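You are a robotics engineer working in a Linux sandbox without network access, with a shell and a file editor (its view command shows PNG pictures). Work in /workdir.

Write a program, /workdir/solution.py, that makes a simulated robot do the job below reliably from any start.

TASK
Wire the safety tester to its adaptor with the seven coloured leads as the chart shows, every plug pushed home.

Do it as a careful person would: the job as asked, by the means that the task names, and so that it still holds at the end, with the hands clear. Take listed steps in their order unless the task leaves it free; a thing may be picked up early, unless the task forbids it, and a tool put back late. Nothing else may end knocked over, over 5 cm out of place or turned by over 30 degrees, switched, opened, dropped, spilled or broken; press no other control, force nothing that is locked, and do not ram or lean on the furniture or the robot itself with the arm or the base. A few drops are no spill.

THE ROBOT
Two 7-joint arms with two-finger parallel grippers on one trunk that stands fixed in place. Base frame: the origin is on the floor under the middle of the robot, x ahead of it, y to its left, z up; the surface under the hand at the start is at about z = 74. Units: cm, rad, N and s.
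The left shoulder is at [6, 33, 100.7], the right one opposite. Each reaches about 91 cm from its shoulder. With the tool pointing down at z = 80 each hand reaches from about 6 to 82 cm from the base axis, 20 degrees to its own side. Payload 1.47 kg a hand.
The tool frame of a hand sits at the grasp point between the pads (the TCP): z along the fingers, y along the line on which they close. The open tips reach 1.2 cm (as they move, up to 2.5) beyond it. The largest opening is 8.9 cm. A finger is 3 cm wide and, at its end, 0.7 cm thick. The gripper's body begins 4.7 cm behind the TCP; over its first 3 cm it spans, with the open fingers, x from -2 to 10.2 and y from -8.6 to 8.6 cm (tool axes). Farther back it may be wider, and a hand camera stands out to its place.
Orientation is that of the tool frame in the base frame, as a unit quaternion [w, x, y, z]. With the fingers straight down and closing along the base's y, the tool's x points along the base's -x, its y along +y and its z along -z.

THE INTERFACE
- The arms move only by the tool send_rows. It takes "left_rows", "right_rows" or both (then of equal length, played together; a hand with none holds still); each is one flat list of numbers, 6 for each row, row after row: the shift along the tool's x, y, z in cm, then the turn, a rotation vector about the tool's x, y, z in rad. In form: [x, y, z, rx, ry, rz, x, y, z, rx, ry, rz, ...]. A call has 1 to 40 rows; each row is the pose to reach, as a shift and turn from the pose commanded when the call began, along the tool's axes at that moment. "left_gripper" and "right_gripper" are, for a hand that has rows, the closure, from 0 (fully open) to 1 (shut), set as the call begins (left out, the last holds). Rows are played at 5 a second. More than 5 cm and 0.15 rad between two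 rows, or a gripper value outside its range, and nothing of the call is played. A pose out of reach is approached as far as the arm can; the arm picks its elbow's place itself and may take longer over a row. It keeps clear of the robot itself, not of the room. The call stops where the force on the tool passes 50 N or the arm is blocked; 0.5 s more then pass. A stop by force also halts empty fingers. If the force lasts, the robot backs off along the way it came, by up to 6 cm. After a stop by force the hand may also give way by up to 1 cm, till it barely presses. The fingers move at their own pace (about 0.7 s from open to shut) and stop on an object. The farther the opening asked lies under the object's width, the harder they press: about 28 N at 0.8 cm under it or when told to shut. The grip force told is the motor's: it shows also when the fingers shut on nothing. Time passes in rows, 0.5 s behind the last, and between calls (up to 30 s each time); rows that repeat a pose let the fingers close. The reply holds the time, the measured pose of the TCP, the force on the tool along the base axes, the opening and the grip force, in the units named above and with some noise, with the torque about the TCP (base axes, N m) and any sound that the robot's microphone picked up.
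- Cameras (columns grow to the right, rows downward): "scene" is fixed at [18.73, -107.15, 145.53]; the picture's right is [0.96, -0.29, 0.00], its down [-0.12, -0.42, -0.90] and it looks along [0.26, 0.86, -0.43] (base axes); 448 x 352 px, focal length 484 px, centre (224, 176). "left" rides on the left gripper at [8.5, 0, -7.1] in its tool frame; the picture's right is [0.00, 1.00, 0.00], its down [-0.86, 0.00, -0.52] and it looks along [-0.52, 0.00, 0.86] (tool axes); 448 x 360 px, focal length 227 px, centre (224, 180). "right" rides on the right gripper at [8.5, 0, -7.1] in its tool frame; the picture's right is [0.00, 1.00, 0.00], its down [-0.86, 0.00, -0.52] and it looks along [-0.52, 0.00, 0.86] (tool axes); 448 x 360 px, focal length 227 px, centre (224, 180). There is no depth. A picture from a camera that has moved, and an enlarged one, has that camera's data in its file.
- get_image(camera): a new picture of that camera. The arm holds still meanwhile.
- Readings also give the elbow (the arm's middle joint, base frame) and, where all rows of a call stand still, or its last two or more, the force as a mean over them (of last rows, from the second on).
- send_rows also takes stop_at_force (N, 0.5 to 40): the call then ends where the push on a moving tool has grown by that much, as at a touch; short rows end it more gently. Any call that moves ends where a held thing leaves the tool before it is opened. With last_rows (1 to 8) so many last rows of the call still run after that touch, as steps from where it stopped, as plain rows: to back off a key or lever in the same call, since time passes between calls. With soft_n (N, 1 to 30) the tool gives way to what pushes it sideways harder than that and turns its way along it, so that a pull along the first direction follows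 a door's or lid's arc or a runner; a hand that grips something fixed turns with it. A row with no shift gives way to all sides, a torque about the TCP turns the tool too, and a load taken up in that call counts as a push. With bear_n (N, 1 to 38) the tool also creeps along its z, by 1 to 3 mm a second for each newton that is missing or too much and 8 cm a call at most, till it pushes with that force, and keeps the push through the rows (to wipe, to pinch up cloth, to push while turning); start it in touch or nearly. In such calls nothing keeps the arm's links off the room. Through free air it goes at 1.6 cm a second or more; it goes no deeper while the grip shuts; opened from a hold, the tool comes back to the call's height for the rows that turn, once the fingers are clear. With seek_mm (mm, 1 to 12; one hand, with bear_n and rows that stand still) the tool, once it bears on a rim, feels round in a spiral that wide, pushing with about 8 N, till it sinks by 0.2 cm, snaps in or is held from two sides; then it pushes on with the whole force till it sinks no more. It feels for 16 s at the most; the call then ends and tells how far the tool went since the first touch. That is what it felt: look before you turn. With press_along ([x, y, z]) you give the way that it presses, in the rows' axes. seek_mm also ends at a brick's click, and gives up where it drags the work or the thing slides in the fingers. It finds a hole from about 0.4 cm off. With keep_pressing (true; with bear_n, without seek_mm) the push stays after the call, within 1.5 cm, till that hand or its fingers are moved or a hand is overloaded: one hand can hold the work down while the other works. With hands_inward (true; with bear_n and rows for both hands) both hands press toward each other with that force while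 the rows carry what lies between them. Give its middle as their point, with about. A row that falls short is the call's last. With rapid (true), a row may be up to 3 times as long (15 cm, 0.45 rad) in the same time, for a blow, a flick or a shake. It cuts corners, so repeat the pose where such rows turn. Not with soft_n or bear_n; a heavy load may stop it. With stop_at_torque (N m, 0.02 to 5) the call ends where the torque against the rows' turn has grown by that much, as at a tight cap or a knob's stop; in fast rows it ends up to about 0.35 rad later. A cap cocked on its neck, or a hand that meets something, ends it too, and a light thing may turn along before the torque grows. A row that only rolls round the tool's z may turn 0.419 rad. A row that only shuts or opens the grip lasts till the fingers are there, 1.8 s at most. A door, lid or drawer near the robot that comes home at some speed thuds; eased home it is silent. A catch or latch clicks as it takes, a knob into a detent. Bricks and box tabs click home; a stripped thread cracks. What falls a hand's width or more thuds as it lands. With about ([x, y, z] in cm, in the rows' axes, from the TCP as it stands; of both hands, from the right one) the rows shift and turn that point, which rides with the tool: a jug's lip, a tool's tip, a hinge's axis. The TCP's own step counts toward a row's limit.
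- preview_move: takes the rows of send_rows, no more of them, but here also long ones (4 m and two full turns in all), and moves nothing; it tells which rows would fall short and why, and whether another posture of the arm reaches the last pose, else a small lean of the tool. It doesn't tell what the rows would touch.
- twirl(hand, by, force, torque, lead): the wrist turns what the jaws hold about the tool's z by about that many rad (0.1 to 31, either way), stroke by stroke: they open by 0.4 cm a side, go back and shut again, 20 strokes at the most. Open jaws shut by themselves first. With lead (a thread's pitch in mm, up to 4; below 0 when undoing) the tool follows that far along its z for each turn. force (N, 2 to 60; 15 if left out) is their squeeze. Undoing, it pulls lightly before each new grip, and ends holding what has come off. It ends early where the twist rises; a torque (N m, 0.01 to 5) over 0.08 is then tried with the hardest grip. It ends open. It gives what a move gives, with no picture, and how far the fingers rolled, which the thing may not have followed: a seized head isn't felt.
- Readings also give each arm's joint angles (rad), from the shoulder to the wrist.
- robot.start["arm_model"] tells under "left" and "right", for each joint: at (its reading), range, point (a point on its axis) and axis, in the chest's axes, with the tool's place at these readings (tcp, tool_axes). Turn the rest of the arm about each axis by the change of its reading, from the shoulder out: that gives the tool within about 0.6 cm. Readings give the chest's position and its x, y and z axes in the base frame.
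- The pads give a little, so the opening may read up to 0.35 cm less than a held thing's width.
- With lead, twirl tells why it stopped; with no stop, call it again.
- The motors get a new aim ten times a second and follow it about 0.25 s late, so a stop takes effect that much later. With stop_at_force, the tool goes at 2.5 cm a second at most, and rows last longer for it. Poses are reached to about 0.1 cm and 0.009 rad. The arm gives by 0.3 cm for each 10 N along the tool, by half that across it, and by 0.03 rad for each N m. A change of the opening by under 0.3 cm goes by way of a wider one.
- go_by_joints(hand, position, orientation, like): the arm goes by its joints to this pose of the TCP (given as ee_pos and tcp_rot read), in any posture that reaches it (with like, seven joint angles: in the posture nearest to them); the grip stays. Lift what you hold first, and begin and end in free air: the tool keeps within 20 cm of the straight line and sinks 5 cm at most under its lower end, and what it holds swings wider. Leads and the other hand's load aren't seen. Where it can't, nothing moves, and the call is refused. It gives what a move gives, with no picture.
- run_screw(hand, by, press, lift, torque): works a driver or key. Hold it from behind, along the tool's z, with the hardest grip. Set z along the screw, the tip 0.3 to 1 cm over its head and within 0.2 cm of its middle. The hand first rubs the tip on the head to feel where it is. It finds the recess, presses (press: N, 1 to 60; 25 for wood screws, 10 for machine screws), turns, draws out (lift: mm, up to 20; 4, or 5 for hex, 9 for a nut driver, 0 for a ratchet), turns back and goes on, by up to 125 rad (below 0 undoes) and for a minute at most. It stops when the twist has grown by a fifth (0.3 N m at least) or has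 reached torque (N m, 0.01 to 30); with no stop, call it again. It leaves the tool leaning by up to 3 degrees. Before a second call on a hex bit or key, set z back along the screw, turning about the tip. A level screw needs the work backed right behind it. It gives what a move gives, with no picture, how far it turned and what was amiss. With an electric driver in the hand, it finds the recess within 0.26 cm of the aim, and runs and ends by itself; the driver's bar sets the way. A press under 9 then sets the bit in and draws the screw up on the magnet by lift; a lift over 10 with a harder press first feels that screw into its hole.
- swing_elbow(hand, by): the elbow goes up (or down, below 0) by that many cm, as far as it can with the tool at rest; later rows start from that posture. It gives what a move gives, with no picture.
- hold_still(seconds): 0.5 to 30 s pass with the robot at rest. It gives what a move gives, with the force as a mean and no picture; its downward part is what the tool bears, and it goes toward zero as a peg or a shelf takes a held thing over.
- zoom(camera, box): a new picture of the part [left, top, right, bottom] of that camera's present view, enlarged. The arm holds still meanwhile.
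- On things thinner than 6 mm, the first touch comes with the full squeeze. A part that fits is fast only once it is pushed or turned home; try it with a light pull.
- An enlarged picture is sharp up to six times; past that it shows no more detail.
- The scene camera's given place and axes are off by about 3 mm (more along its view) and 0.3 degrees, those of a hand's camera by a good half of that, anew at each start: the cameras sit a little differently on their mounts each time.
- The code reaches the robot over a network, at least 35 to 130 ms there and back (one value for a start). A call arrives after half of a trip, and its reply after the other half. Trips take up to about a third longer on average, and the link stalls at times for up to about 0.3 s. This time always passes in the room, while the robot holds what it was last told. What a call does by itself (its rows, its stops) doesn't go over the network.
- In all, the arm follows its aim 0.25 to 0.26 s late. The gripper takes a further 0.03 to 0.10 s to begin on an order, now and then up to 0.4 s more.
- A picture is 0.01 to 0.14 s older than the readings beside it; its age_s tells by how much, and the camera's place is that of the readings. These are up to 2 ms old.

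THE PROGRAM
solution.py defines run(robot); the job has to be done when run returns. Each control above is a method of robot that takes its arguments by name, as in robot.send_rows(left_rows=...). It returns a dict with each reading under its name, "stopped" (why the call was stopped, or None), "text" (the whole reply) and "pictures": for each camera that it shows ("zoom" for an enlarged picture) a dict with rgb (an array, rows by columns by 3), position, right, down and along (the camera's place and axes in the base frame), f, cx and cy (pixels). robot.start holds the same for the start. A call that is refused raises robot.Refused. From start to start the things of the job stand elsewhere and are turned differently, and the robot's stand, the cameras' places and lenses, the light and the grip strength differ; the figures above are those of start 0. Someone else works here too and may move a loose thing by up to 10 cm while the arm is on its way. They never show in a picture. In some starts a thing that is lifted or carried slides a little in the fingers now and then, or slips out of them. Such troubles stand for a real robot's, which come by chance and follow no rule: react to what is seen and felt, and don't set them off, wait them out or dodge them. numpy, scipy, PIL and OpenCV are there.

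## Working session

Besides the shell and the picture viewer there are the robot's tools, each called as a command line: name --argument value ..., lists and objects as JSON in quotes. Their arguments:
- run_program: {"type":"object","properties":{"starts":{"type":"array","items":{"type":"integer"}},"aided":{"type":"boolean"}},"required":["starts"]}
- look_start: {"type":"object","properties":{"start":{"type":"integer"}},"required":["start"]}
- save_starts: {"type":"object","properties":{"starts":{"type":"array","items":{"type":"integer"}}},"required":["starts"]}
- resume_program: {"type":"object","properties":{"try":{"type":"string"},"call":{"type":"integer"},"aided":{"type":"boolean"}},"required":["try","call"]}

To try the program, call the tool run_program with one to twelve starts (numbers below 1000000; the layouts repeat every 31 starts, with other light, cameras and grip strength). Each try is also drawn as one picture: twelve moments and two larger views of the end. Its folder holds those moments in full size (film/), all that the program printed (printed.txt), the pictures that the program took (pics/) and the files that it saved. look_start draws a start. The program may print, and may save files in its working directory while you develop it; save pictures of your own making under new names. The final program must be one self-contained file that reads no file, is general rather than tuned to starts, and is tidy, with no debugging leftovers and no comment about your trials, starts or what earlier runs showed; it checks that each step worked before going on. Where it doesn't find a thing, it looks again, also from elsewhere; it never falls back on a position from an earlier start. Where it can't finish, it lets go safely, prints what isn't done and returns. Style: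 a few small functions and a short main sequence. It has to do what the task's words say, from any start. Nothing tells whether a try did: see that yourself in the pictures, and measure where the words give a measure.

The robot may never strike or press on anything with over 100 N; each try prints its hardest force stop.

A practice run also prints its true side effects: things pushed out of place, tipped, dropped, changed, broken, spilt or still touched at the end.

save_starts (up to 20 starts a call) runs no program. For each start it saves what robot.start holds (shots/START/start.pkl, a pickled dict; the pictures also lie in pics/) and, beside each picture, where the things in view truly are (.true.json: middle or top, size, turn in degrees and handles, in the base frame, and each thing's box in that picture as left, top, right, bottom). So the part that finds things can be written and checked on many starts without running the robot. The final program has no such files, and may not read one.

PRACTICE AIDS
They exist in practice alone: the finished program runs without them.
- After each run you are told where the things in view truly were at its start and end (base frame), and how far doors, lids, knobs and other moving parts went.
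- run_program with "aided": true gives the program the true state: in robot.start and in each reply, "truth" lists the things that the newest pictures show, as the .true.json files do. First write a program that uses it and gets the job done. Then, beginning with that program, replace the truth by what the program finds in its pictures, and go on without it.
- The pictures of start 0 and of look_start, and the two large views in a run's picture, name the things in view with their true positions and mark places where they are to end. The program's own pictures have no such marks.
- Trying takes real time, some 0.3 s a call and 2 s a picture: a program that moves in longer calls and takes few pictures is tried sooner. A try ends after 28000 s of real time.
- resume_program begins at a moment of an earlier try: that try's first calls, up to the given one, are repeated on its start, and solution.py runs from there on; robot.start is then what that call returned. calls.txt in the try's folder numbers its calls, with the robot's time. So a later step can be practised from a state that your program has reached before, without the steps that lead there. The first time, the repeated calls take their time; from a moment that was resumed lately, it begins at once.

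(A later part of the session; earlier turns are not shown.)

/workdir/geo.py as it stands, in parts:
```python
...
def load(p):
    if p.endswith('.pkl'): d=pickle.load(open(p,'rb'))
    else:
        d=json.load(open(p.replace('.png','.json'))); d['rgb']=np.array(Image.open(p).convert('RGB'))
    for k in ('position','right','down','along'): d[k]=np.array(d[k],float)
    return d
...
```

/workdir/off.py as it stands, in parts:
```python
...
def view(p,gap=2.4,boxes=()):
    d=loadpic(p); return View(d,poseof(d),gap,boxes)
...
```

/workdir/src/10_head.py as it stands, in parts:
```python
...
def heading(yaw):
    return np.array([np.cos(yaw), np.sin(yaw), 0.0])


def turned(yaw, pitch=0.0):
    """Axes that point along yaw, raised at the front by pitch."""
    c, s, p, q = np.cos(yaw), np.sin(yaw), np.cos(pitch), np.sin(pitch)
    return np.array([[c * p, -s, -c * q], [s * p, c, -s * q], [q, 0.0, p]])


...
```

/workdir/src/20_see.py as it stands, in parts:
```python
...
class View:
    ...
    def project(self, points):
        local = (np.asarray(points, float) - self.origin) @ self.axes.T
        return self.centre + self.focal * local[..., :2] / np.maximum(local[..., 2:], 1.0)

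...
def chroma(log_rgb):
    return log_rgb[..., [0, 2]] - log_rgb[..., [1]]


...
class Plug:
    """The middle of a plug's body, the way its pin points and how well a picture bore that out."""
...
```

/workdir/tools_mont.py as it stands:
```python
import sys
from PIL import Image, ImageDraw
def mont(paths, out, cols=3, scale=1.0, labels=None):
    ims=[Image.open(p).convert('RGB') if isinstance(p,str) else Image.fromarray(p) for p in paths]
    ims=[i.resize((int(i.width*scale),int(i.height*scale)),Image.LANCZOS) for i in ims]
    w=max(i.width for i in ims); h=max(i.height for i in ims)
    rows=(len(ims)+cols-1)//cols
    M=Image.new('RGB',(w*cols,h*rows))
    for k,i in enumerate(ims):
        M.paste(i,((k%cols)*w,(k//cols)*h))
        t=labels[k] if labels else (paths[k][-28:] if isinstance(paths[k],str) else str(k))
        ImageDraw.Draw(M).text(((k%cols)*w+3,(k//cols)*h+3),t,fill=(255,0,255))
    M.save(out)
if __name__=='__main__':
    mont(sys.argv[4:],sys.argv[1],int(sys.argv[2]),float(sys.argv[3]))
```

run_program --starts '[3,13,16,18,21,25,28,46,7,42]' --aided true

```text
start 3: the program ran to its end; ended at 31 s after 27 calls; force stops 0; side effects: none; picture: runs/008_start3/film.png
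truly, at the start (base frame, cm): brown test lead middle [44.0, 4.6, 74.3]; brown test plug middle [57.1, 8.5, 74.6], turned -86.0 degrees; brown test plug middle [57.5, 3.3, 74.6], turned -86.0 degrees; blue test lead middle [54.8, -34.9, 74.2]; blue test plug middle [67.7, -30.6, 74.6], turned -83.0 degrees; blue test plug middle [68.3, -35.7, 74.6], turned -83.0 degrees; green test lead middle [49.1, 30.0, 74.2]; green test plug middle [62.4, 31.6, 74.6], turned -95.0 degrees; green test plug middle [62.4, 26.4, 74.6], turned -94.0 degrees; red test lead middle [39.1, -16.9, 74.2]; red test plug middle [51.7, -11.9, 74.6], turned -79.0 degrees; red test plug middle [52.7, -17.0, 74.6], turned -79.0 degrees; black test lead middle [49.4, 40.9, 74.2]; black test plug middle [62.7, 43.8, 74.6], turned -89.0 degrees; black test plug middle [62.8, 38.6, 74.6], turned -89.0 degrees; yellow test lead middle [47.9, 2.7, 74.4]
truly, at the end (base frame, cm): brown test lead middle [44.0, 4.6, 74.3]; brown test plug middle [57.1, 8.5, 74.6], turned -86.0 degrees; brown test plug middle [57.5, 3.3, 74.6], turned -86.0 degrees; blue test lead middle [54.8, -34.9, 74.2]; blue test plug middle [67.7, -30.6, 74.6], turned -83.0 degrees; blue test plug middle [68.3, -35.7, 74.6], turned -83.0 degrees; green test lead middle [49.1, 30.0, 74.2]; green test plug middle [62.4, 31.6, 74.6], turned -95.0 degrees; green test plug middle [62.4, 26.4, 74.6], turned -94.0 degrees; red test lead middle [39.1, -16.9, 74.2]; red test plug middle [51.7, -11.9, 74.6], turned -79.0 degrees; red test plug middle [52.7, -17.0, 74.6], turned -79.0 degrees; black test lead middle [49.4, 40.9, 74.2]; black test plug middle [62.7, 43.8, 74.6], turned -89.0 degrees; black test plug middle [62.8, 38.6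, 74.6], turned -89.0 degrees; yellow test lead middle [47.9, 2.7, 74.4]
left [69.75 16.8  78.5 ] (array([69.24, 17.  , 78.82]), np.float64(0.0009647263591827384))
right [69.75 -7.2  78.5 ] (array([69.66, -7.12, 78.44]), np.float64(0.0017972513560105077))

start 13: the program ran to its end; ended at 28 s after 26 calls; force stops 0; side effects: none; picture: runs/008_start13/film.png
truly, at the start (base frame, cm): brown test lead middle [42.7, 5.6, 74.2]; brown test plug middle [55.7, 4.7, 74.6], turned -104.0 degrees; brown test plug middle [55.5, -0.6, 74.6], turned -110.0 degrees; blue test lead middle [52.1, -37.0, 74.2]; blue test plug middle [65.3, -33.6, 74.6], turned -87.0 degrees; blue test plug middle [65.6, -38.8, 74.6], turned -87.0 degrees; green test lead middle [61.8, 25.9, 74.4]; green test plug middle [70.8, 36.6, 74.6], turned -69.0 degrees; green test plug middle [72.7, 31.7, 74.6], turned -69.0 degrees; red test lead middle [41.5, -12.5, 74.3]; red test plug middle [54.4, -17.4, 74.6], turned -120.0 degrees; red test plug middle [51.4, -21.5, 74.6], turned -124.0 degrees; black test lead middle [50.8, 37.5, 74.2]; black test plug middle [63.7, 33.2, 74.6], turned -120.0 degrees; black test plug middle [61.2, 28.6, 74.6], turned -120.0 degrees; yellow test lead middle [39.7, -10.5, 74.4]
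truly, at the end (base frame, cm): brown test lead middle [42.7, 5.6, 74.2]; brown test plug middle [55.7, 4.7, 74.6], turned -104.0 degrees; brown test plug middle [55.5, -0.6, 74.6], turned -110.0 degrees; blue test lead middle [52.1, -37.0, 74.2]; blue test plug middle [65.3, -33.6, 74.6], turned -87.0 degrees; blue test plug middle [65.6, -38.8, 74.6], turned -87.0 degrees; green test lead middle [61.8, 25.9, 74.4]; green test plug middle [70.8, 36.6, 74.6], turned -69.0 degrees; green test plug middle [72.7, 31.7, 74.6], turned -69.0 degrees; red test lead middle [41.5, -12.5, 74.3]; red test plug middle [54.4, -17.4, 74.6], turned -120.0 degrees; red test plug middle [51.4, -21.5, 74.6], turned -124.0 degrees; black test lead middle [50.8, 37.5, 74.2]; black test plug middle [63.7, 33.2, 74.6], turned -120.0 degrees; black test plug middle [61.2, 28.6, 74.6], turned -120.0 degrees; yellow test lead middle [39.7, -10.5, 74.4]
left [70.  12.  78.5] (array([69.72, 12.11, 78.57]), np.float64(0.0007174256328257501))
right [ 70.  -12.   78.5] (array([ 69.8 , -12.11,  78.61]), np.float64(-0.007223500798245792))

start 16: the program ran to its end; ended at 26 s after 26 calls; force stops 0; side effects: none; picture: runs/008_start16/film.png
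truly, at the start (base frame, cm): brown test lead middle [41.3, -10.0, 74.2]; brown test plug middle [54.5, -13.1, 74.6], turned -114.0 degrees; brown test plug middle [52.4, -17.8, 74.6], turned -114.0 degrees; blue test lead middle [33.7, -51.8, 74.2]; blue test plug middle [44.6, -43.7, 74.6], turned -64.0 degrees; blue test plug middle [46.8, -48.4, 74.6], turned -65.0 degrees; green test lead middle [44.1, 1.7, 74.4]; green test plug middle [56.8, 7.2, 74.6], turned -77.0 degrees; green test plug middle [57.5, 1.9, 74.6], turned -76.0 degrees; red test lead middle [46.7, -42.3, 74.2]; red test plug middle [58.4, -35.3, 74.6], turned -70.0 degrees; red test plug middle [60.2, -40.2, 74.6], turned -70.0 degrees; black test lead middle [35.8, 7.7, 74.2]; black test plug middle [48.8, 11.6, 74.6], turned -84.0 degrees; black test plug middle [49.3, 6.5, 74.6], turned -83.0 degrees; yellow test lead middle [37.5, -21.9, 74.2]
truly, at the end (base frame, cm): brown test lead middle [41.3, -10.0, 74.2]; brown test plug middle [54.5, -13.1, 74.6], turned -114.0 degrees; brown test plug middle [52.4, -17.8, 74.6], turned -114.0 degrees; blue test lead middle [33.7, -51.8, 74.2]; blue test plug middle [44.6, -43.7, 74.6], turned -64.0 degrees; blue test plug middle [46.8, -48.4, 74.6], turned -65.0 degrees; green test lead middle [44.1, 1.7, 74.4]; green test plug middle [56.8, 7.2, 74.6], turned -77.0 degrees; green test plug middle [57.5, 1.9, 74.6], turned -76.0 degrees; red test lead middle [46.7, -42.3, 74.2]; red test plug middle [58.4, -35.3, 74.6], turned -70.0 degrees; red test plug middle [60.2, -40.2, 74.6], turned -70.0 degrees; black test lead middle [35.8, 7.7, 74.2]; black test plug middle [48.8, 11.6, 74.6], turned -84.0 degrees; black test plug middle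 [49.3, 6.5, 74.6], turned -83.0 degrees; yellow test lead middle [37.5, -21.9, 74.2]
left [64.5 -2.8 78.5] (array([64.86, -3.22, 78.2 ]), np.float64(-0.0004693021418604255))
right [ 64.5 -26.8  78.5] (array([ 64.76, -26.8 ,  78.44]), np.float64(0.005819298503838359))

start 18: the program ran to its end; ended at 27 s after 26 calls; force stops 0; side effects: none; picture: runs/008_start18/film.png
truly, at the start (base frame, cm): brown test lead middle [45.2, -4.7, 74.3]; brown test plug middle [58.9, -4.3, 74.6], turned -97.0 degrees; brown test plug middle [58.0, -9.1, 74.6], turned -100.0 degrees; blue test lead middle [62.7, -34.3, 74.2]; blue test plug middle [75.7, -38.5, 74.6], turned -119.0 degrees; blue test plug middle [73.1, -43.1, 74.6], turned -119.0 degrees; green test lead middle [48.5, 10.5, 74.2]; green test plug middle [58.8, 19.4, 74.6], turned -59.0 degrees; green test plug middle [61.4, 14.9, 74.6], turned -62.0 degrees; red test lead middle [35.9, -13.5, 74.0]; red test plug middle [49.1, -10.3, 74.6], turned -87.0 degrees; red test plug middle [49.3, -15.5, 74.6], turned -87.0 degrees; black test lead middle [54.5, 24.4, 74.2]; black test plug middle [67.3, 28.8, 74.6], turned -82.0 degrees; black test plug middle [68.1, 23.7, 74.6], turned -82.0 degrees; yellow test lead middle [44.0, -14.6, 74.3]
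truly, at the end (base frame, cm): brown test lead middle [45.2, -4.7, 74.3]; brown test plug middle [58.9, -4.3, 74.6], turned -97.0 degrees; brown test plug middle [58.0, -9.1, 74.6], turned -100.0 degrees; blue test lead middle [62.7, -34.3, 74.2]; blue test plug middle [75.7, -38.5, 74.6], turned -119.0 degrees; blue test plug middle [73.1, -43.1, 74.6], turned -119.0 degrees; green test lead middle [48.5, 10.5, 74.2]; green test plug middle [58.8, 19.4, 74.6], turned -59.0 degrees; green test plug middle [61.4, 14.9, 74.6], turned -62.0 degrees; red test lead middle [35.9, -13.5, 74.0]; red test plug middle [49.1, -10.3, 74.6], turned -87.0 degrees; red test plug middle [49.3, -15.5, 74.6], turned -87.0 degrees; black test lead middle [54.5, 24.4, 74.2]; black test plug middle [67.3, 28.8, 74.6], turned -82.0 degrees; black test plug middle [68.1, 23.7, 74.6], turned -82.0 degrees; yellow test lead middle [44.0, -14.6, 74.3]
left [69.75  6.8  78.5 ] (array([69.55,  6.91, 78.48]), np.float64(-0.0023356353931684617))
right [ 69.75 -17.2   78.5 ] (array([ 69.88, -17.19,  78.51]), np.float64(-0.0030075804333521846))

start 21: the program ran to its end; ended at 24 s after 26 calls; force stops 0; side effects: none; picture: runs/008_start21/film.png
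truly, at the start (base frame, cm): brown test lead middle [42.1, -12.5, 74.3]; brown test plug middle [51.6, -2.8, 74.6], turned -57.0 degrees; brown test plug middle [54.6, -7.0, 74.6], turned -55.0 degrees; blue test lead middle [38.9, -38.1, 74.4]; blue test plug middle [52.3, -37.3, 74.6], turned -95.0 degrees; blue test plug middle [52.0, -42.6, 74.6], turned -95.0 degrees; green test lead middle [39.2, 14.8, 74.3]; green test plug middle [52.2, 19.3, 74.6], turned -82.0 degrees; green test plug middle [52.7, 14.0, 74.6], turned -81.0 degrees; red test lead middle [38.3, -30.3, 74.2]; red test plug middle [50.0, -23.7, 74.6], turned -70.0 degrees; red test plug middle [51.9, -28.4, 74.6], turned -80.0 degrees; black test lead middle [29.8, 23.1, 74.2]; black test plug middle [42.9, 27.0, 74.6], turned -85.0 degrees; black test plug middle [43.4, 21.8, 74.6], turned -85.0 degrees; yellow test lead middle [37.8, -8.9, 74.3]
truly, at the end (base frame, cm): brown test lead middle [42.1, -12.5, 74.3]; brown test plug middle [51.6, -2.8, 74.6], turned -57.0 degrees; brown test plug middle [54.6, -7.0, 74.6], turned -55.0 degrees; blue test lead middle [38.9, -38.1, 74.4]; blue test plug middle [52.3, -37.3, 74.6], turned -95.0 degrees; blue test plug middle [52.0, -42.6, 74.6], turned -95.0 degrees; green test lead middle [39.2, 14.8, 74.3]; green test plug middle [52.2, 19.3, 74.6], turned -82.0 degrees; green test plug middle [52.7, 14.0, 74.6], turned -81.0 degrees; red test lead middle [38.3, -30.3, 74.2]; red test plug middle [50.0, -23.7, 74.6], turned -70.0 degrees; red test plug middle [51.9, -28.4, 74.6], turned -80.0 degrees; black test lead middle [29.8, 23.1, 74.2]; black test plug middle [42.9, 27.0, 74.6], turned -85.0 degrees; black test plug middle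 [43.4, 21.8, 74.6], turned -85.0 degrees; yellow test lead middle [37.8, -8.9, 74.3]
left [59.75  7.   78.5 ] (array([59.81,  6.94, 78.57]), np.float64(-0.003115646448127869))
right [ 59.75 -17.    78.5 ] (array([ 59.36, -17.02,  78.8 ]), np.float64(9.093416451245121e-05))

start 25: the program ran to its end; ended at 23 s after 26 calls; force stops 0; side effects: none; picture: runs/008_start25/film.png
truly, at the start (base frame, cm): brown test lead middle [40.6, -1.0, 74.3]; brown test plug middle [52.6, 5.4, 74.6], turned -72.0 degrees; brown test plug middle [54.1, 0.5, 74.6], turned -72.0 degrees; blue test lead middle [48.1, -22.3, 74.2]; blue test plug middle [61.7, -22.4, 74.6], turned -102.0 degrees; blue test plug middle [60.7, -27.5, 74.6], turned -102.0 degrees; green test lead middle [55.1, 44.9, 74.2]; green test plug middle [67.7, 40.0, 74.6], turned -124.0 degrees; green test plug middle [64.8, 35.6, 74.6], turned -124.0 degrees; red test lead middle [36.4, -9.0, 74.3]; red test plug middle [49.3, -5.6, 74.6], turned -80.0 degrees; red test plug middle [50.1, -10.6, 74.6], turned -87.0 degrees; black test lead middle [43.5, 31.4, 74.2]; black test plug middle [55.0, 38.6, 74.6], turned -69.0 degrees; black test plug middle [56.9, 33.8, 74.6], turned -69.0 degrees; yellow test lead middle [44.7, -7.4, 74.5]
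truly, at the end (base frame, cm): brown test lead middle [40.6, -1.0, 74.3]; brown test plug middle [52.6, 5.4, 74.6], turned -72.0 degrees; brown test plug middle [54.1, 0.5, 74.6], turned -72.0 degrees; blue test lead middle [48.1, -22.3, 74.2]; blue test plug middle [61.7, -22.4, 74.6], turned -102.0 degrees; blue test plug middle [60.7, -27.5, 74.6], turned -102.0 degrees; green test lead middle [55.1, 44.9, 74.2]; green test plug middle [67.7, 40.0, 74.6], turned -124.0 degrees; green test plug middle [64.8, 35.6, 74.6], turned -124.0 degrees; red test lead middle [36.4, -9.0, 74.3]; red test plug middle [49.3, -5.6, 74.6], turned -80.0 degrees; red test plug middle [50.1, -10.6, 74.6], turned -87.0 degrees; black test lead middle [43.5, 31.4, 74.2]; black test plug middle [55.0, 38.6, 74.6], turned -69.0 degrees; black test plug middle [56.9, 33.8, 74.6], turned -69.0 degrees; yellow test lead middle [44.7, -7.4, 74.5]
left [64.75 17.2  78.5 ] (array([65.11, 17.07, 78.3 ]), np.float64(0.0013974372505602811))
right [64.75 -6.8  78.5 ] (array([64.3 , -7.19, 78.5 ]), np.float64(0.0005913347550769997))

start 28: the program ran to its end; ended at 25 s after 26 calls; force stops 0; side effects: none; picture: runs/008_start28/film.png
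truly, at the start (base frame, cm): brown test lead middle [50.2, -10.6, 74.2]; brown test plug middle [59.9, -1.1, 74.6], turned -56.0 degrees; brown test plug middle [62.7, -5.4, 74.6], turned -56.0 degrees; blue test lead middle [58.2, -44.0, 74.2]; blue test plug middle [71.3, -40.1, 74.6], turned -84.0 degrees; blue test plug middle [71.8, -45.3, 74.6], turned -84.0 degrees; green test lead middle [44.6, 19.6, 74.2]; green test plug middle [58.0, 17.1, 74.6], turned -112.0 degrees; green test plug middle [56.1, 12.2, 74.6], turned -112.0 degrees; red test lead middle [41.9, -30.7, 74.2]; red test plug middle [54.3, -26.0, 74.6], turned -80.0 degrees; red test plug middle [55.9, -31.0, 74.6], turned -89.0 degrees; black test lead middle [47.6, 29.8, 74.2]; black test plug middle [60.8, 26.6, 74.6], turned -114.0 degrees; black test plug middle [58.7, 21.9, 74.6], turned -114.0 degrees; yellow test lead middle [42.3, -19.8, 74.3]
truly, at the end (base frame, cm): brown test lead middle [50.2, -10.6, 74.2]; brown test plug middle [59.9, -1.1, 74.6], turned -56.0 degrees; brown test plug middle [62.7, -5.4, 74.6], turned -56.0 degrees; blue test lead middle [58.2, -44.0, 74.2]; blue test plug middle [71.3, -40.1, 74.6], turned -84.0 degrees; blue test plug middle [71.8, -45.3, 74.6], turned -84.0 degrees; green test lead middle [44.6, 19.6, 74.2]; green test plug middle [58.0, 17.1, 74.6], turned -112.0 degrees; green test plug middle [56.1, 12.2, 74.6], turned -112.0 degrees; red test lead middle [41.9, -30.7, 74.2]; red test plug middle [54.3, -26.0, 74.6], turned -80.0 degrees; red test plug middle [55.9, -31.0, 74.6], turned -89.0 degrees; black test lead middle [47.6, 29.8, 74.2]; black test plug middle [60.8, 26.6, 74.6], turned -114.0 degrees; black test plug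 middle [58.7, 21.9, 74.6], turned -114.0 degrees; yellow test lead middle [42.3, -19.8, 74.3]
left [69.5  7.2 78.5] (array([69.65,  6.8 , 78.69]), np.float64(0.005769222656845232))
right [ 69.5 -16.8  78.5] (array([ 69.17, -16.72,  78.63]), np.float64(0.0038403714149854965))

start 46: the program ran to its end; ended at 29 s after 26 calls; force stops 0; side effects: none; picture: runs/008_start46/film.png
truly, at the start (base frame, cm): brown test lead middle [48.5, -10.6, 74.3]; brown test plug middle [61.5, -14.7, 74.6], turned -119.0 degrees; brown test plug middle [59.1, -19.2, 74.6], turned -118.0 degrees; blue test lead middle [54.2, -45.8, 74.2]; blue test plug middle [67.6, -48.1, 74.6], turned -111.0 degrees; blue test plug middle [65.8, -53.0, 74.6], turned -111.0 degrees; green test lead middle [47.0, 8.0, 74.2]; green test plug middle [60.5, 7.3, 74.6], turned -104.0 degrees; green test plug middle [59.3, 2.2, 74.6], turned -104.0 degrees; red test lead middle [40.5, -35.9, 74.2]; red test plug middle [53.3, -31.4, 74.6], turned -81.0 degrees; red test plug middle [54.1, -36.5, 74.6], turned -81.0 degrees; black test lead middle [37.9, 6.7, 74.2]; black test plug middle [50.4, 12.1, 74.6], turned -76.0 degrees; black test plug middle [51.1, 8.5, 74.6], turned -75.0 degrees; yellow test lead middle [48.6, -26.5, 74.2]
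truly, at the end (base frame, cm): brown test lead middle [48.5, -10.6, 74.3]; brown test plug middle [61.5, -14.7, 74.6], turned -119.0 degrees; brown test plug middle [59.1, -19.2, 74.6], turned -118.0 degrees; blue test lead middle [54.2, -45.8, 74.2]; blue test plug middle [67.6, -48.1, 74.6], turned -111.0 degrees; blue test plug middle [65.8, -53.0, 74.6], turned -111.0 degrees; green test lead middle [47.0, 8.0, 74.2]; green test plug middle [60.5, 7.3, 74.6], turned -104.0 degrees; green test plug middle [59.3, 2.2, 74.6], turned -104.0 degrees; red test lead middle [40.5, -35.9, 74.2]; red test plug middle [53.3, -31.4, 74.6], turned -81.0 degrees; red test plug middle [54.1, -36.5, 74.6], turned -81.0 degrees; black test lead middle [37.9, 6.7, 74.2]; black test plug middle [50.4, 12.1, 74.6], turned -76.0 degrees; black test plug middle [51.1, 8.5, 74.6], turned -75.0 degrees; yellow test lead middle [48.6, -26.5, 74.2]
left [69.75 -3.2  78.5 ] (array([69.78, -3.11, 78.59]), np.float64(-0.0019291171931772558))
right [ 69.75 -27.2   78.5 ] (array([ 69.66, -27.21,  78.66]), np.float64(0.0003116175971317961))

start 7: the program ran to its end; ended at 23 s after 26 calls; force stops 0; side effects: none; picture: runs/008_start7/film.png
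truly, at the start (base frame, cm): brown test lead middle [27.7, -1.9, 74.2]; brown test plug middle [39.7, 4.6, 74.6], turned -73.0 degrees; brown test plug middle [41.2, -0.4, 74.6], turned -73.0 degrees; blue test lead middle [35.7, -38.4, 74.2]; blue test plug middle [47.5, -31.5, 74.6], turned -71.0 degrees; blue test plug middle [49.2, -36.4, 74.6], turned -71.0 degrees; green test lead middle [33.1, 15.4, 74.4]; green test plug middle [46.4, 21.7, 74.6], turned -75.0 degrees; green test plug middle [45.3, 16.8, 74.6], turned -73.0 degrees; red test lead middle [32.8, -25.0, 74.2]; red test plug middle [44.2, -17.5, 74.6], turned -68.0 degrees; red test plug middle [46.1, -22.3, 74.6], turned -68.0 degrees; black test lead middle [43.2, 34.1, 74.2]; black test plug middle [55.9, 38.9, 74.6], turned -81.0 degrees; black test plug middle [56.8, 33.7, 74.6], turned -81.0 degrees; yellow test lead middle [36.3, -11.4, 74.2]
truly, at the end (base frame, cm): brown test lead middle [27.7, -1.9, 74.2]; brown test plug middle [39.7, 4.6, 74.6], turned -73.0 degrees; brown test plug middle [41.2, -0.4, 74.6], turned -73.0 degrees; blue test lead middle [35.7, -38.4, 74.2]; blue test plug middle [47.5, -31.5, 74.6], turned -71.0 degrees; blue test plug middle [49.2, -36.4, 74.6], turned -71.0 degrees; green test lead middle [33.1, 15.4, 74.4]; green test plug middle [46.4, 21.7, 74.6], turned -75.0 degrees; green test plug middle [45.3, 16.8, 74.6], turned -73.0 degrees; red test lead middle [32.8, -25.0, 74.2]; red test plug middle [44.2, -17.5, 74.6], turned -68.0 degrees; red test plug middle [46.1, -22.3, 74.6], turned -68.0 degrees; black test lead middle [43.2, 34.1, 74.2]; black test plug middle [55.9, 38.9, 74.6], turned -81.0 degrees; black test plug middle [56.8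, 33.7, 74.6], turned -81.0 degrees; yellow test lead middle [36.3, -11.4, 74.2]
left [54.5 12.2 78.5] (array([54.72, 12.06, 78.35]), np.float64(0.010602479871218823))
right [ 54.5 -11.8  78.5] (array([ 54.49, -11.81,  78.55]), np.float64(0.008558303410554122))

start 42: the program ran to its end; ended at 28 s after 26 calls; force stops 0; side effects: none; picture: runs/008_start42/film.png
truly, at the start (base frame, cm): brown test lead middle [45.6, 0.6, 74.4]; brown test plug middle [58.9, 2.9, 74.6], turned -90.0 degrees; brown test plug middle [58.9, -2.1, 74.6], turned -96.0 degrees; blue test lead middle [44.4, -25.4, 74.2]; blue test plug middle [57.2, -30.1, 74.6], turned -122.0 degrees; blue test plug middle [54.4, -34.6, 74.6], turned -122.0 degrees; green test lead middle [37.8, 20.7, 74.3]; green test plug middle [51.2, 22.9, 74.6], turned -92.0 degrees; green test plug middle [51.1, 17.7, 74.6], turned -92.0 degrees; red test lead middle [35.1, -13.9, 74.2]; red test plug middle [48.5, -11.9, 74.6], turned -93.0 degrees; red test plug middle [48.3, -17.1, 74.6], turned -93.0 degrees; black test lead middle [56.7, 31.1, 74.2]; black test plug middle [68.7, 35.2, 74.6], turned -68.0 degrees; black test plug middle [70.7, 30.3, 74.6], turned -68.0 degrees; yellow test lead middle [47.1, -5.8, 74.2]
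truly, at the end (base frame, cm): brown test lead middle [45.6, 0.6, 74.4]; brown test plug middle [58.9, 2.9, 74.6], turned -90.0 degrees; brown test plug middle [58.9, -2.1, 74.6], turned -96.0 degrees; blue test lead middle [44.4, -25.4, 74.2]; blue test plug middle [57.2, -30.1, 74.6], turned -122.0 degrees; blue test plug middle [54.4, -34.6, 74.6], turned -122.0 degrees; green test lead middle [37.8, 20.7, 74.3]; green test plug middle [51.2, 22.9, 74.6], turned -92.0 degrees; green test plug middle [51.1, 17.7, 74.6], turned -92.0 degrees; red test lead middle [35.1, -13.9, 74.2]; red test plug middle [48.5, -11.9, 74.6], turned -93.0 degrees; red test plug middle [48.3, -17.1, 74.6], turned -93.0 degrees; black test lead middle [56.7, 31.1, 74.2]; black test plug middle [68.7, 35.2, 74.6], turned -68.0 degrees; black test plug middle [70.7, 30.3, 74.6], turned -68.0 degrees; yellow test lead middle [47.1, -5.8, 74.2]
left [65.  12.2 78.5] (array([65.13, 12.07, 78.35]), np.float64(0.002707644507213566))
right [ 65.  -11.8  78.5] (array([ 64.65, -11.88,  78.67]), np.float64(-0.0010357740043692523))
```

```bash
cd /workdir; cat runs/008_start3/log.txt | cut -c1-260; ls runs/008_start3/pics; python3 tools_mont.py tmp/a.png 4 1 runs/008_start13/pics/0*zoom.png
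```

```text
001 t6.7 r3(2.9) unwind go_b n0 {'hand': 'left', 'position': [35, 22, 112], 'orientation': [0, 0, 1, 0], 'like': [1.1, -0.55, -0.43, 2.03, -0.22, 1.6, -2.4]} l [34.98, 21.98, 112.0] y0.00 F[0.2, -0.2, 0.1] g8.91 j7 -2.48 
002 t8.3 r4(1.3)  send n5  l [44.02, 15.24, 93.89] y0.00 F[-0.1, 0.1, 0.6] g2.36 j7 -2.13 | r [43.88, -14.99, 94.2] y0.00 F[-0.2, -0.1, -0.6] g2.36 j7 -2.21 
003 zoom {'camera': 'left', 'box': [0, 0, 448, 360]} 
004 zoom {'camera': 'right', 'box': [0, 0, 448, 360]} 
005 t9.7 r6(0.6)  send n3  l [53.59, 16.8, 89.89] y-0.00 F[0.0, 0.1, 0.2] g2.36 j7 -1.76 | r [47.73, -17.27, 96.13] y-0.00 F[0.7, 0.3, 0.5] g2.36 j7 -2.35 
006 zoom {'camera': 'left', 'box': [140, 105, 308, 240]} 
007 t11.7 r8(0.9)  send n3  l [47.94, 26.78, 96.01] y-0.00 F[-0.4, -0.5, 0.0] g2.36 j7 -2.48 | r [53.99, -7.17, 90.18] y-0.00 F[0.4, 0.0, -0.1] g2.36 j7 -1.67 
008 zoom {'camera': 'right', 'box': [140, 105, 308, 240]} 
009 t14.3 r10(1.2)  send n6  l [38.58, 25.74, 110.02] y-0.00 F[-0.1, -0.5, 0.2] g2.36 j7 -2.57 | r [38.45, -16.05, 110.06] y0.01 F[-0.3, -0.2, -0.2] g2.36 j7 -2.47 
010 zoom {'camera': 'left', 'box': [96, 0, 352, 206]} 
011 zoom {'camera': 'left', 'box': [60, 60, 240, 205]} 
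012 zoom {'camera': 'left', 'box': [208, 60, 388, 205]} 
013 zoom {'camera': 'right', 'box': [96, 0, 352, 206]} 
014 zoom {'camera': 'right', 'box': [60, 60, 240, 205]} 
015 zoom {'camera': 'right', 'box': [208, 60, 388, 205]} 
016 t17.3 r14(1.3)  send n10  l [61.31, 43.87, 85.78] y0.02 F[0.4, -0.6, 0.1] g2.36 j7 -2.90 
017 zoom {'camera': 'left', 'box': [124, 80, 324, 240]} 
018 t18.9 r16(0.7)  send n5  l [60.8, 31.72, 85.82] y-0.09 F[1.0, 0.0, 0.3] g2.36 j7 -2.77 
019 zoom {'camera': 'left', 'box': [124, 80, 324, 240]} 
020 t21.2 r17(1.0)  send n8  l [38.34, 35.92, 109.76] y-0.00 F[-0.5, -0.3, 0.6] g2.36 j7 -2.65 
021 t23.7 r18(1.1)  send n10  r [55.67, 8.5, 85.97] y0.07 F[-0.5, 1.0, 1.8] g2.36 j7 -2.59 
022 zoom {'camera': 'right', 'box': [124, 80, 324, 240]} 
023 t25.8 r20(0.9)  send n7  r [50.32, -12.19, 86.06] y0.19 F[0.3, 0.2, -0.1] g2.36 j7 -2.94 
024 zoom {'camera': 'right', 'box': [124, 80, 324, 240]} 
025 t27.9 r22(1.0)  send n8  r [66.28, -30.75, 85.98] y0.12 F[-0.4, -0.8, 1.2] g2.36 j7 -3.04 
026 zoom {'camera': 'right', 'box': [124, 80, 324, 240]} 
027 t31.2 r23(1.3)  send n9  r [38.54, -36.2, 109.96] y0.00 F[-0.3, 0.1, -0.1] g2.36 j7 -2.73 
000_left.json
000_left.png
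000_right.json
000_right.png
000_scene.json
000_scene.png
004_zoom.json
004_zoom.png
005_zoom.json
005_zoom.png
007_zoom.json
007_zoom.png
010_zoom.json
010_zoom.png
012_zoom.json
012_zoom.png
013_zoom.json
013_zoom.png
014_zoom.json
014_zoom.png
015_zoom.json
015_zoom.png
016_zoom.json
016_zoom.png
017_zoom.json
017_zoom.png
020_zoom.json
020_zoom.png
022_zoom.json
022_zoom.png
026_zoom.json
026_zoom.png
028_zoom.json
028_zoom.png
030_zoom.json
030_zoom.png
```

View /workdir/tmp/a.png

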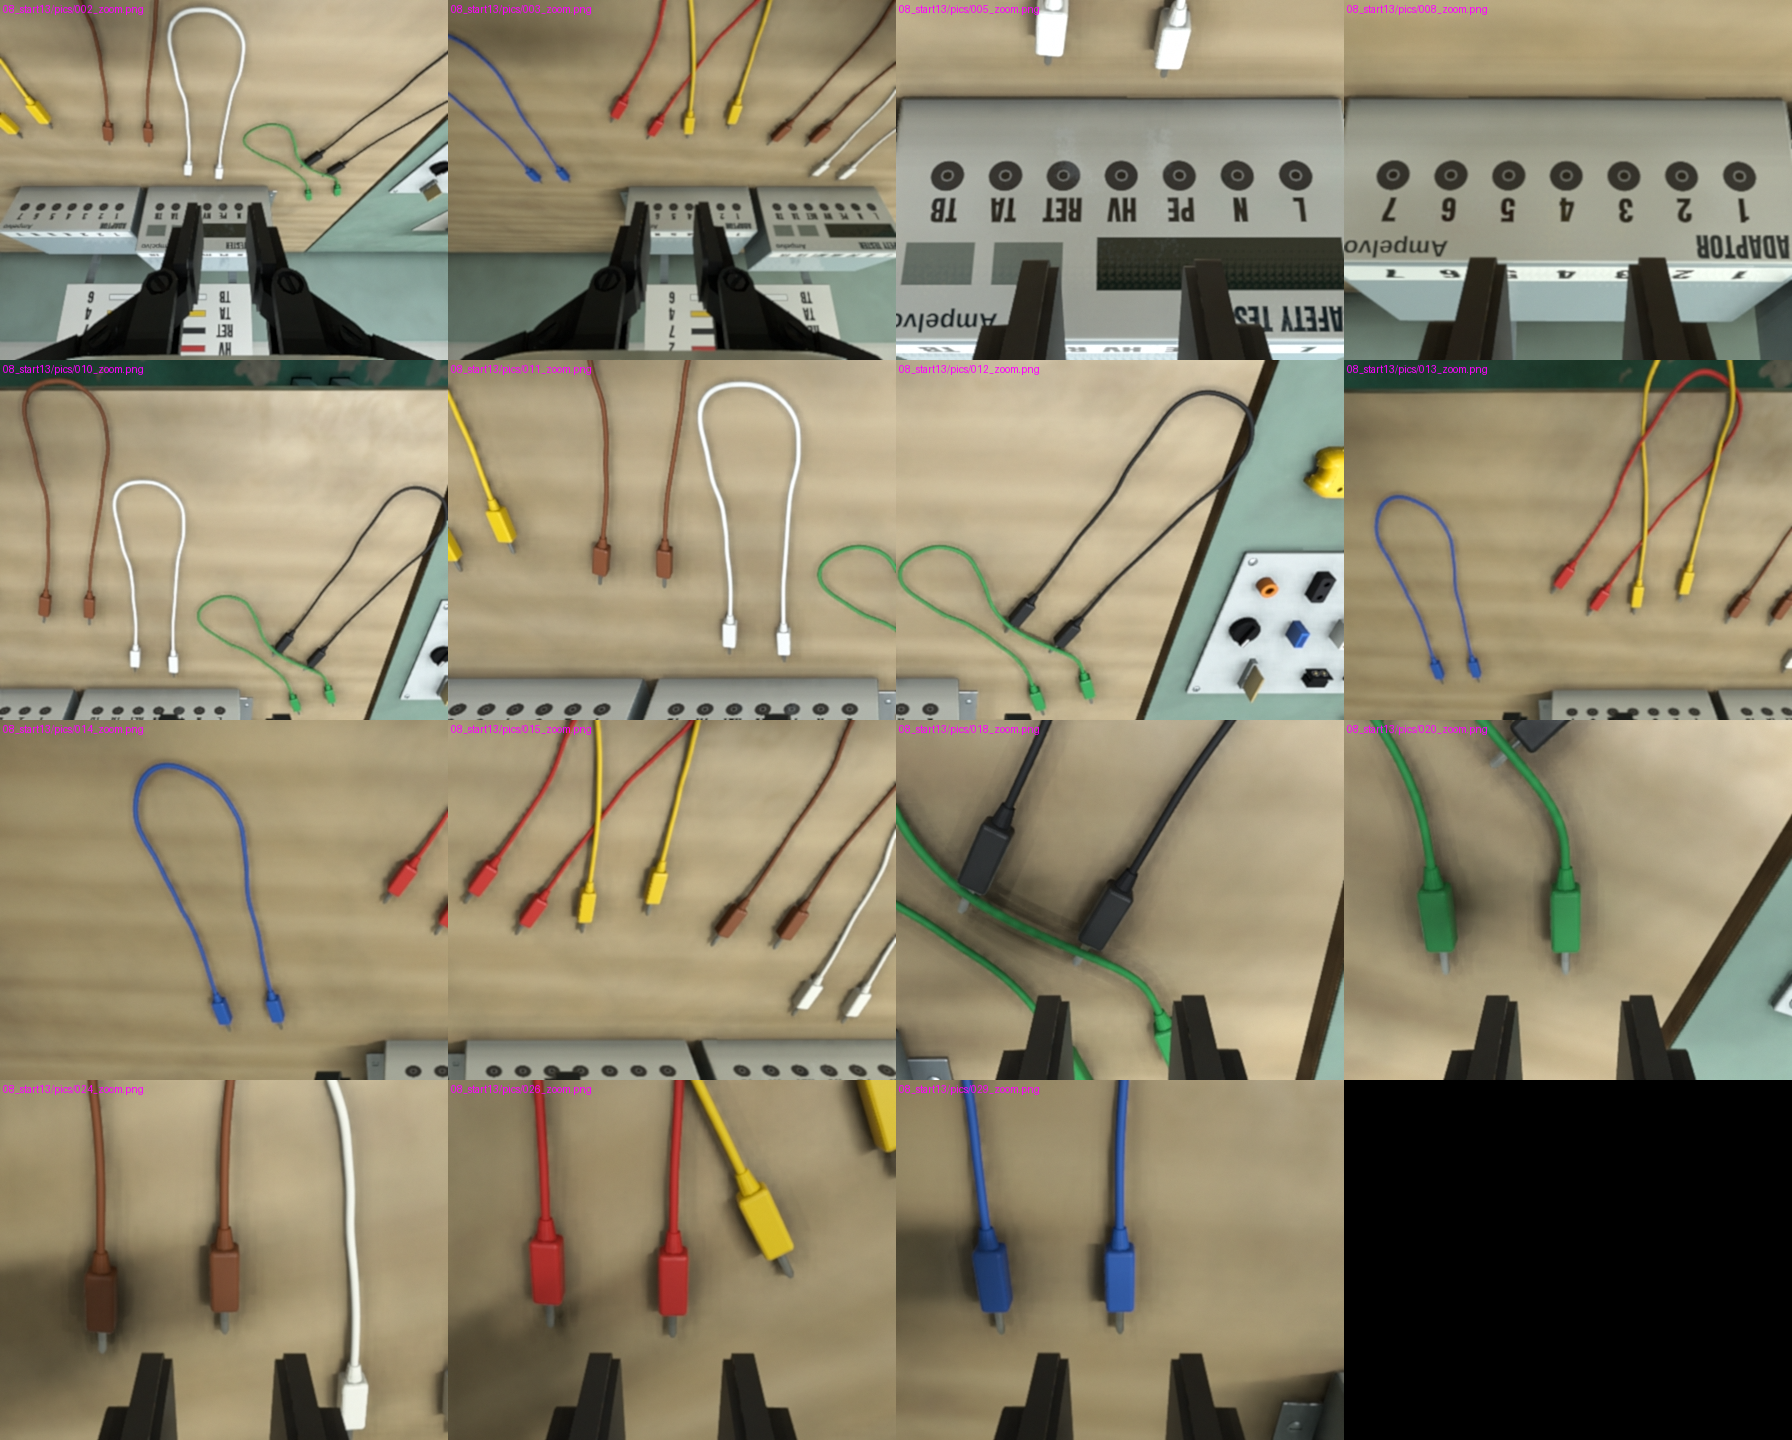

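```bash
cd /workdir; cat >> off.py <<'E'
def shots(d):
    """(png path, meta) for each picture the program took."""
    ps=[p for p in sorted(glob.glob(d+'/pics/*.png'),key=lambda p:int(os.path.basename(p).split('_')[0])) if not os.path.basename(p).startswith('000_')]
    ts=sorted(glob.glob(d+'/t[0-9]*.json'),key=lambda p:int(os.path.basename(p)[1:-5]))
    return [(p,dict(json.load(open(t)),n=int(os.path.basename(t)[1:-5]))) for p,t in zip(ps,ts)]
def trueplugs(metas):
    T={}
    for m in metas:
        for e in m['truth'] or []:
            if 'test plug' in e['name']:
                y=np.deg2rad(e['yaw']+90); T[(e['name'],round(e['centre'][0]),round(e['centre'][1]))]=Plug(e['name'].split()[0],np.array(e['centre'])-.38*heading(y),y)
    return list(T.values())
E
cat > an_col2.py <<'E'
from off import *
S={}
for d in sorted(glob.glob('runs/008_*')):
    sh=shots(d); T=trueplugs(m for _,m in sh)
    for k,(p,m) in enumerate(sh[4:]):
        v=view(p); logs=np.log(v.rgb+4); hue=chroma(logs)
        woody=(np.abs(hue-(0.16,-0.3))<0.2).all(-1)&(v.clear>0)&(logs[...,1]>4)
        woody&=np.linalg.norm(hue-np.median(hue[woody],0),axis=-1)<.09
        w=woody.astype(np.float32); sg=v.focal/20
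        wood=cv2.GaussianBlur(logs*w[...,None],(0,0),sg)/(cv2.GaussianBlur(w,(0,0),sg)[...,None]+1e-6)
        for t in T:
            for nm,q in ((t.colour,(0,0,.55)),('pin',(2.45,0,0.05)),(t.colour+' cable',(-2.9,0,-.1))):
                u,vv=np.round(v.project(t.at+turned(t.yaw)@q)).astype(int)
                if 10<u<438 and 10<vv<350 and v.clear[vv,u]: S.setdefault((nm,k>=6),[]).append(np.r_[logs[vv,u]-wood[vv,u]])
        S.setdefault(('wood',k>=6),[]).append(np.median(logs[woody],0))
for k in sorted(S):
    a=np.array(S[k]); print(k,len(a),np.median(a,0),'light',np.percentile(a.mean(1),(3,50,97)),'r-g',np.percentile(a[:,0]-a[:,1],(3,50,97)),'b-g',np.percentile(a[:,2]-a[:,1],(3,50,97)))
E
python3 an_col2.py
```

```text
('black', False) 37 [-1.01 -0.9  -0.66] light [-0.96 -0.85 -0.73] r-g [-0.14 -0.13 -0.1 ] b-g [0.22 0.24 0.26]
('black', True) 23 [-0.87 -0.73 -0.48] light [-0.87 -0.69 -0.48] r-g [-0.17 -0.14 -0.11] b-g [0.2  0.25 0.27]
('black cable', False) 40 [-0.88 -0.91 -0.88] light [-1.74 -0.9   0.02] r-g [-0.07  0.01  0.11] b-g [-0.31  0.01  0.13]
('black cable', True) 23 [-1.07 -0.96 -0.7 ] light [-1.2  -0.91  0.03] r-g [-0.15 -0.12  0.  ] b-g [0.01 0.23 0.28]
('blue', False) 38 [-1.12 -0.38  0.49] light [-0.37 -0.33 -0.25] r-g [-0.75 -0.73 -0.61] b-g [0.85 0.88 0.91]
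('blue', True) 20 [-0.9  -0.23  0.59] light [-0.3  -0.16 -0.12] r-g [-0.74 -0.67 -0.61] b-g [0.81 0.86 0.9 ]
('blue cable', False) 38 [-0.5  -0.3   0.26] light [-0.61 -0.18 -0.01] r-g [-0.54 -0.2  -0.01] b-g [0.19 0.57 0.85]
('blue cable', True) 20 [-0.73 -0.25  0.44] light [-0.43 -0.14  0.13] r-g [-0.71 -0.53  0.  ] b-g [0.04 0.79 0.88]
('brown', False) 79 [-0.15 -0.51 -0.61] light [-0.49 -0.43 -0.31] r-g [0.31 0.36 0.39] b-g [-0.17 -0.12 -0.06]
('brown', True) 20 [-0.06 -0.39 -0.49] light [-0.44 -0.31 -0.24] r-g [0.29 0.32 0.35] b-g [-0.12 -0.08 -0.04]
('brown cable', False) 78 [-0.28 -0.52 -0.6 ] light [-0.95 -0.47 -0.06] r-g [0.01 0.18 0.36] b-g [-0.27 -0.07  0.02]
('brown cable', True) 22 [-0.14 -0.44 -0.59] light [-0.82 -0.38 -0.11] r-g [0.03 0.34 0.38] b-g [-0.22 -0.13  0.  ]
('green', False) 48 [-0.94  0.09 -0.25] light [-0.41 -0.37 -0.31] r-g [-1.08 -1.03 -0.97] b-g [-0.35 -0.34 -0.31]
('green', True) 20 [-0.79  0.2  -0.12] light [-0.4  -0.23 -0.14] r-g [-1.02 -0.96 -0.93] b-g [-0.35 -0.31 -0.29]
('green cable', False) 51 [-0.73 -0.06 -0.3 ] light [-0.88 -0.32 -0.19] r-g [-0.88 -0.67 -0.23] b-g [-0.45 -0.28 -0.12]
('green cable', True) 24 [-0.85  0.11 -0.22] light [-0.47 -0.31 -0.02] r-g [-1.11 -1.03 -0.03] b-g [-0.4  -0.35 -0.01]
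('pin', False) 245 [-0.23 -0.17 -0.08] light [-0.53 -0.16  0.05] r-g [-0.13 -0.04  0.01] b-g [-0.02  0.07  0.17]
('pin', True) 107 [-0.11 -0.03  0.07] light [-0.33 -0.02  0.23] r-g [-0.15 -0.09  0.01] b-g [-0.    0.16  0.2 ]
('red', False) 49 [ 0.2  -0.82 -0.64] light [-0.47 -0.42 -0.29] r-g [0.87 1.02 1.09] b-g [0.12 0.18 0.21]
('red', True) 20 [ 0.28 -0.71 -0.53] light [-0.5  -0.31 -0.22] r-g [0.93 1.01 1.09] b-g [0.16 0.19 0.21]
('red cable', False) 47 [ 0.07 -0.7  -0.58] light [-0.94 -0.38 -0.09] r-g [0.17 0.76 0.97] b-g [-0.06  0.04  0.16]
('red cable', True) 20 [ 0.19 -0.77 -0.59] light [-0.85 -0.39  0.02] r-g [0.07 1.   1.12] b-g [-0.02  0.13  0.21]
('wood', False) 60 [5.2  5.09 4.84] light [4.84 5.05 5.27] r-g [0.07 0.13 0.17] b-g [-0.35 -0.25 -0.19]
('wood', True) 50 [5.11 4.97 4.71] light [4.75 4.91 5.11] r-g [0.08 0.13 0.17] b-g [-0.35 -0.26 -0.2 ]
```

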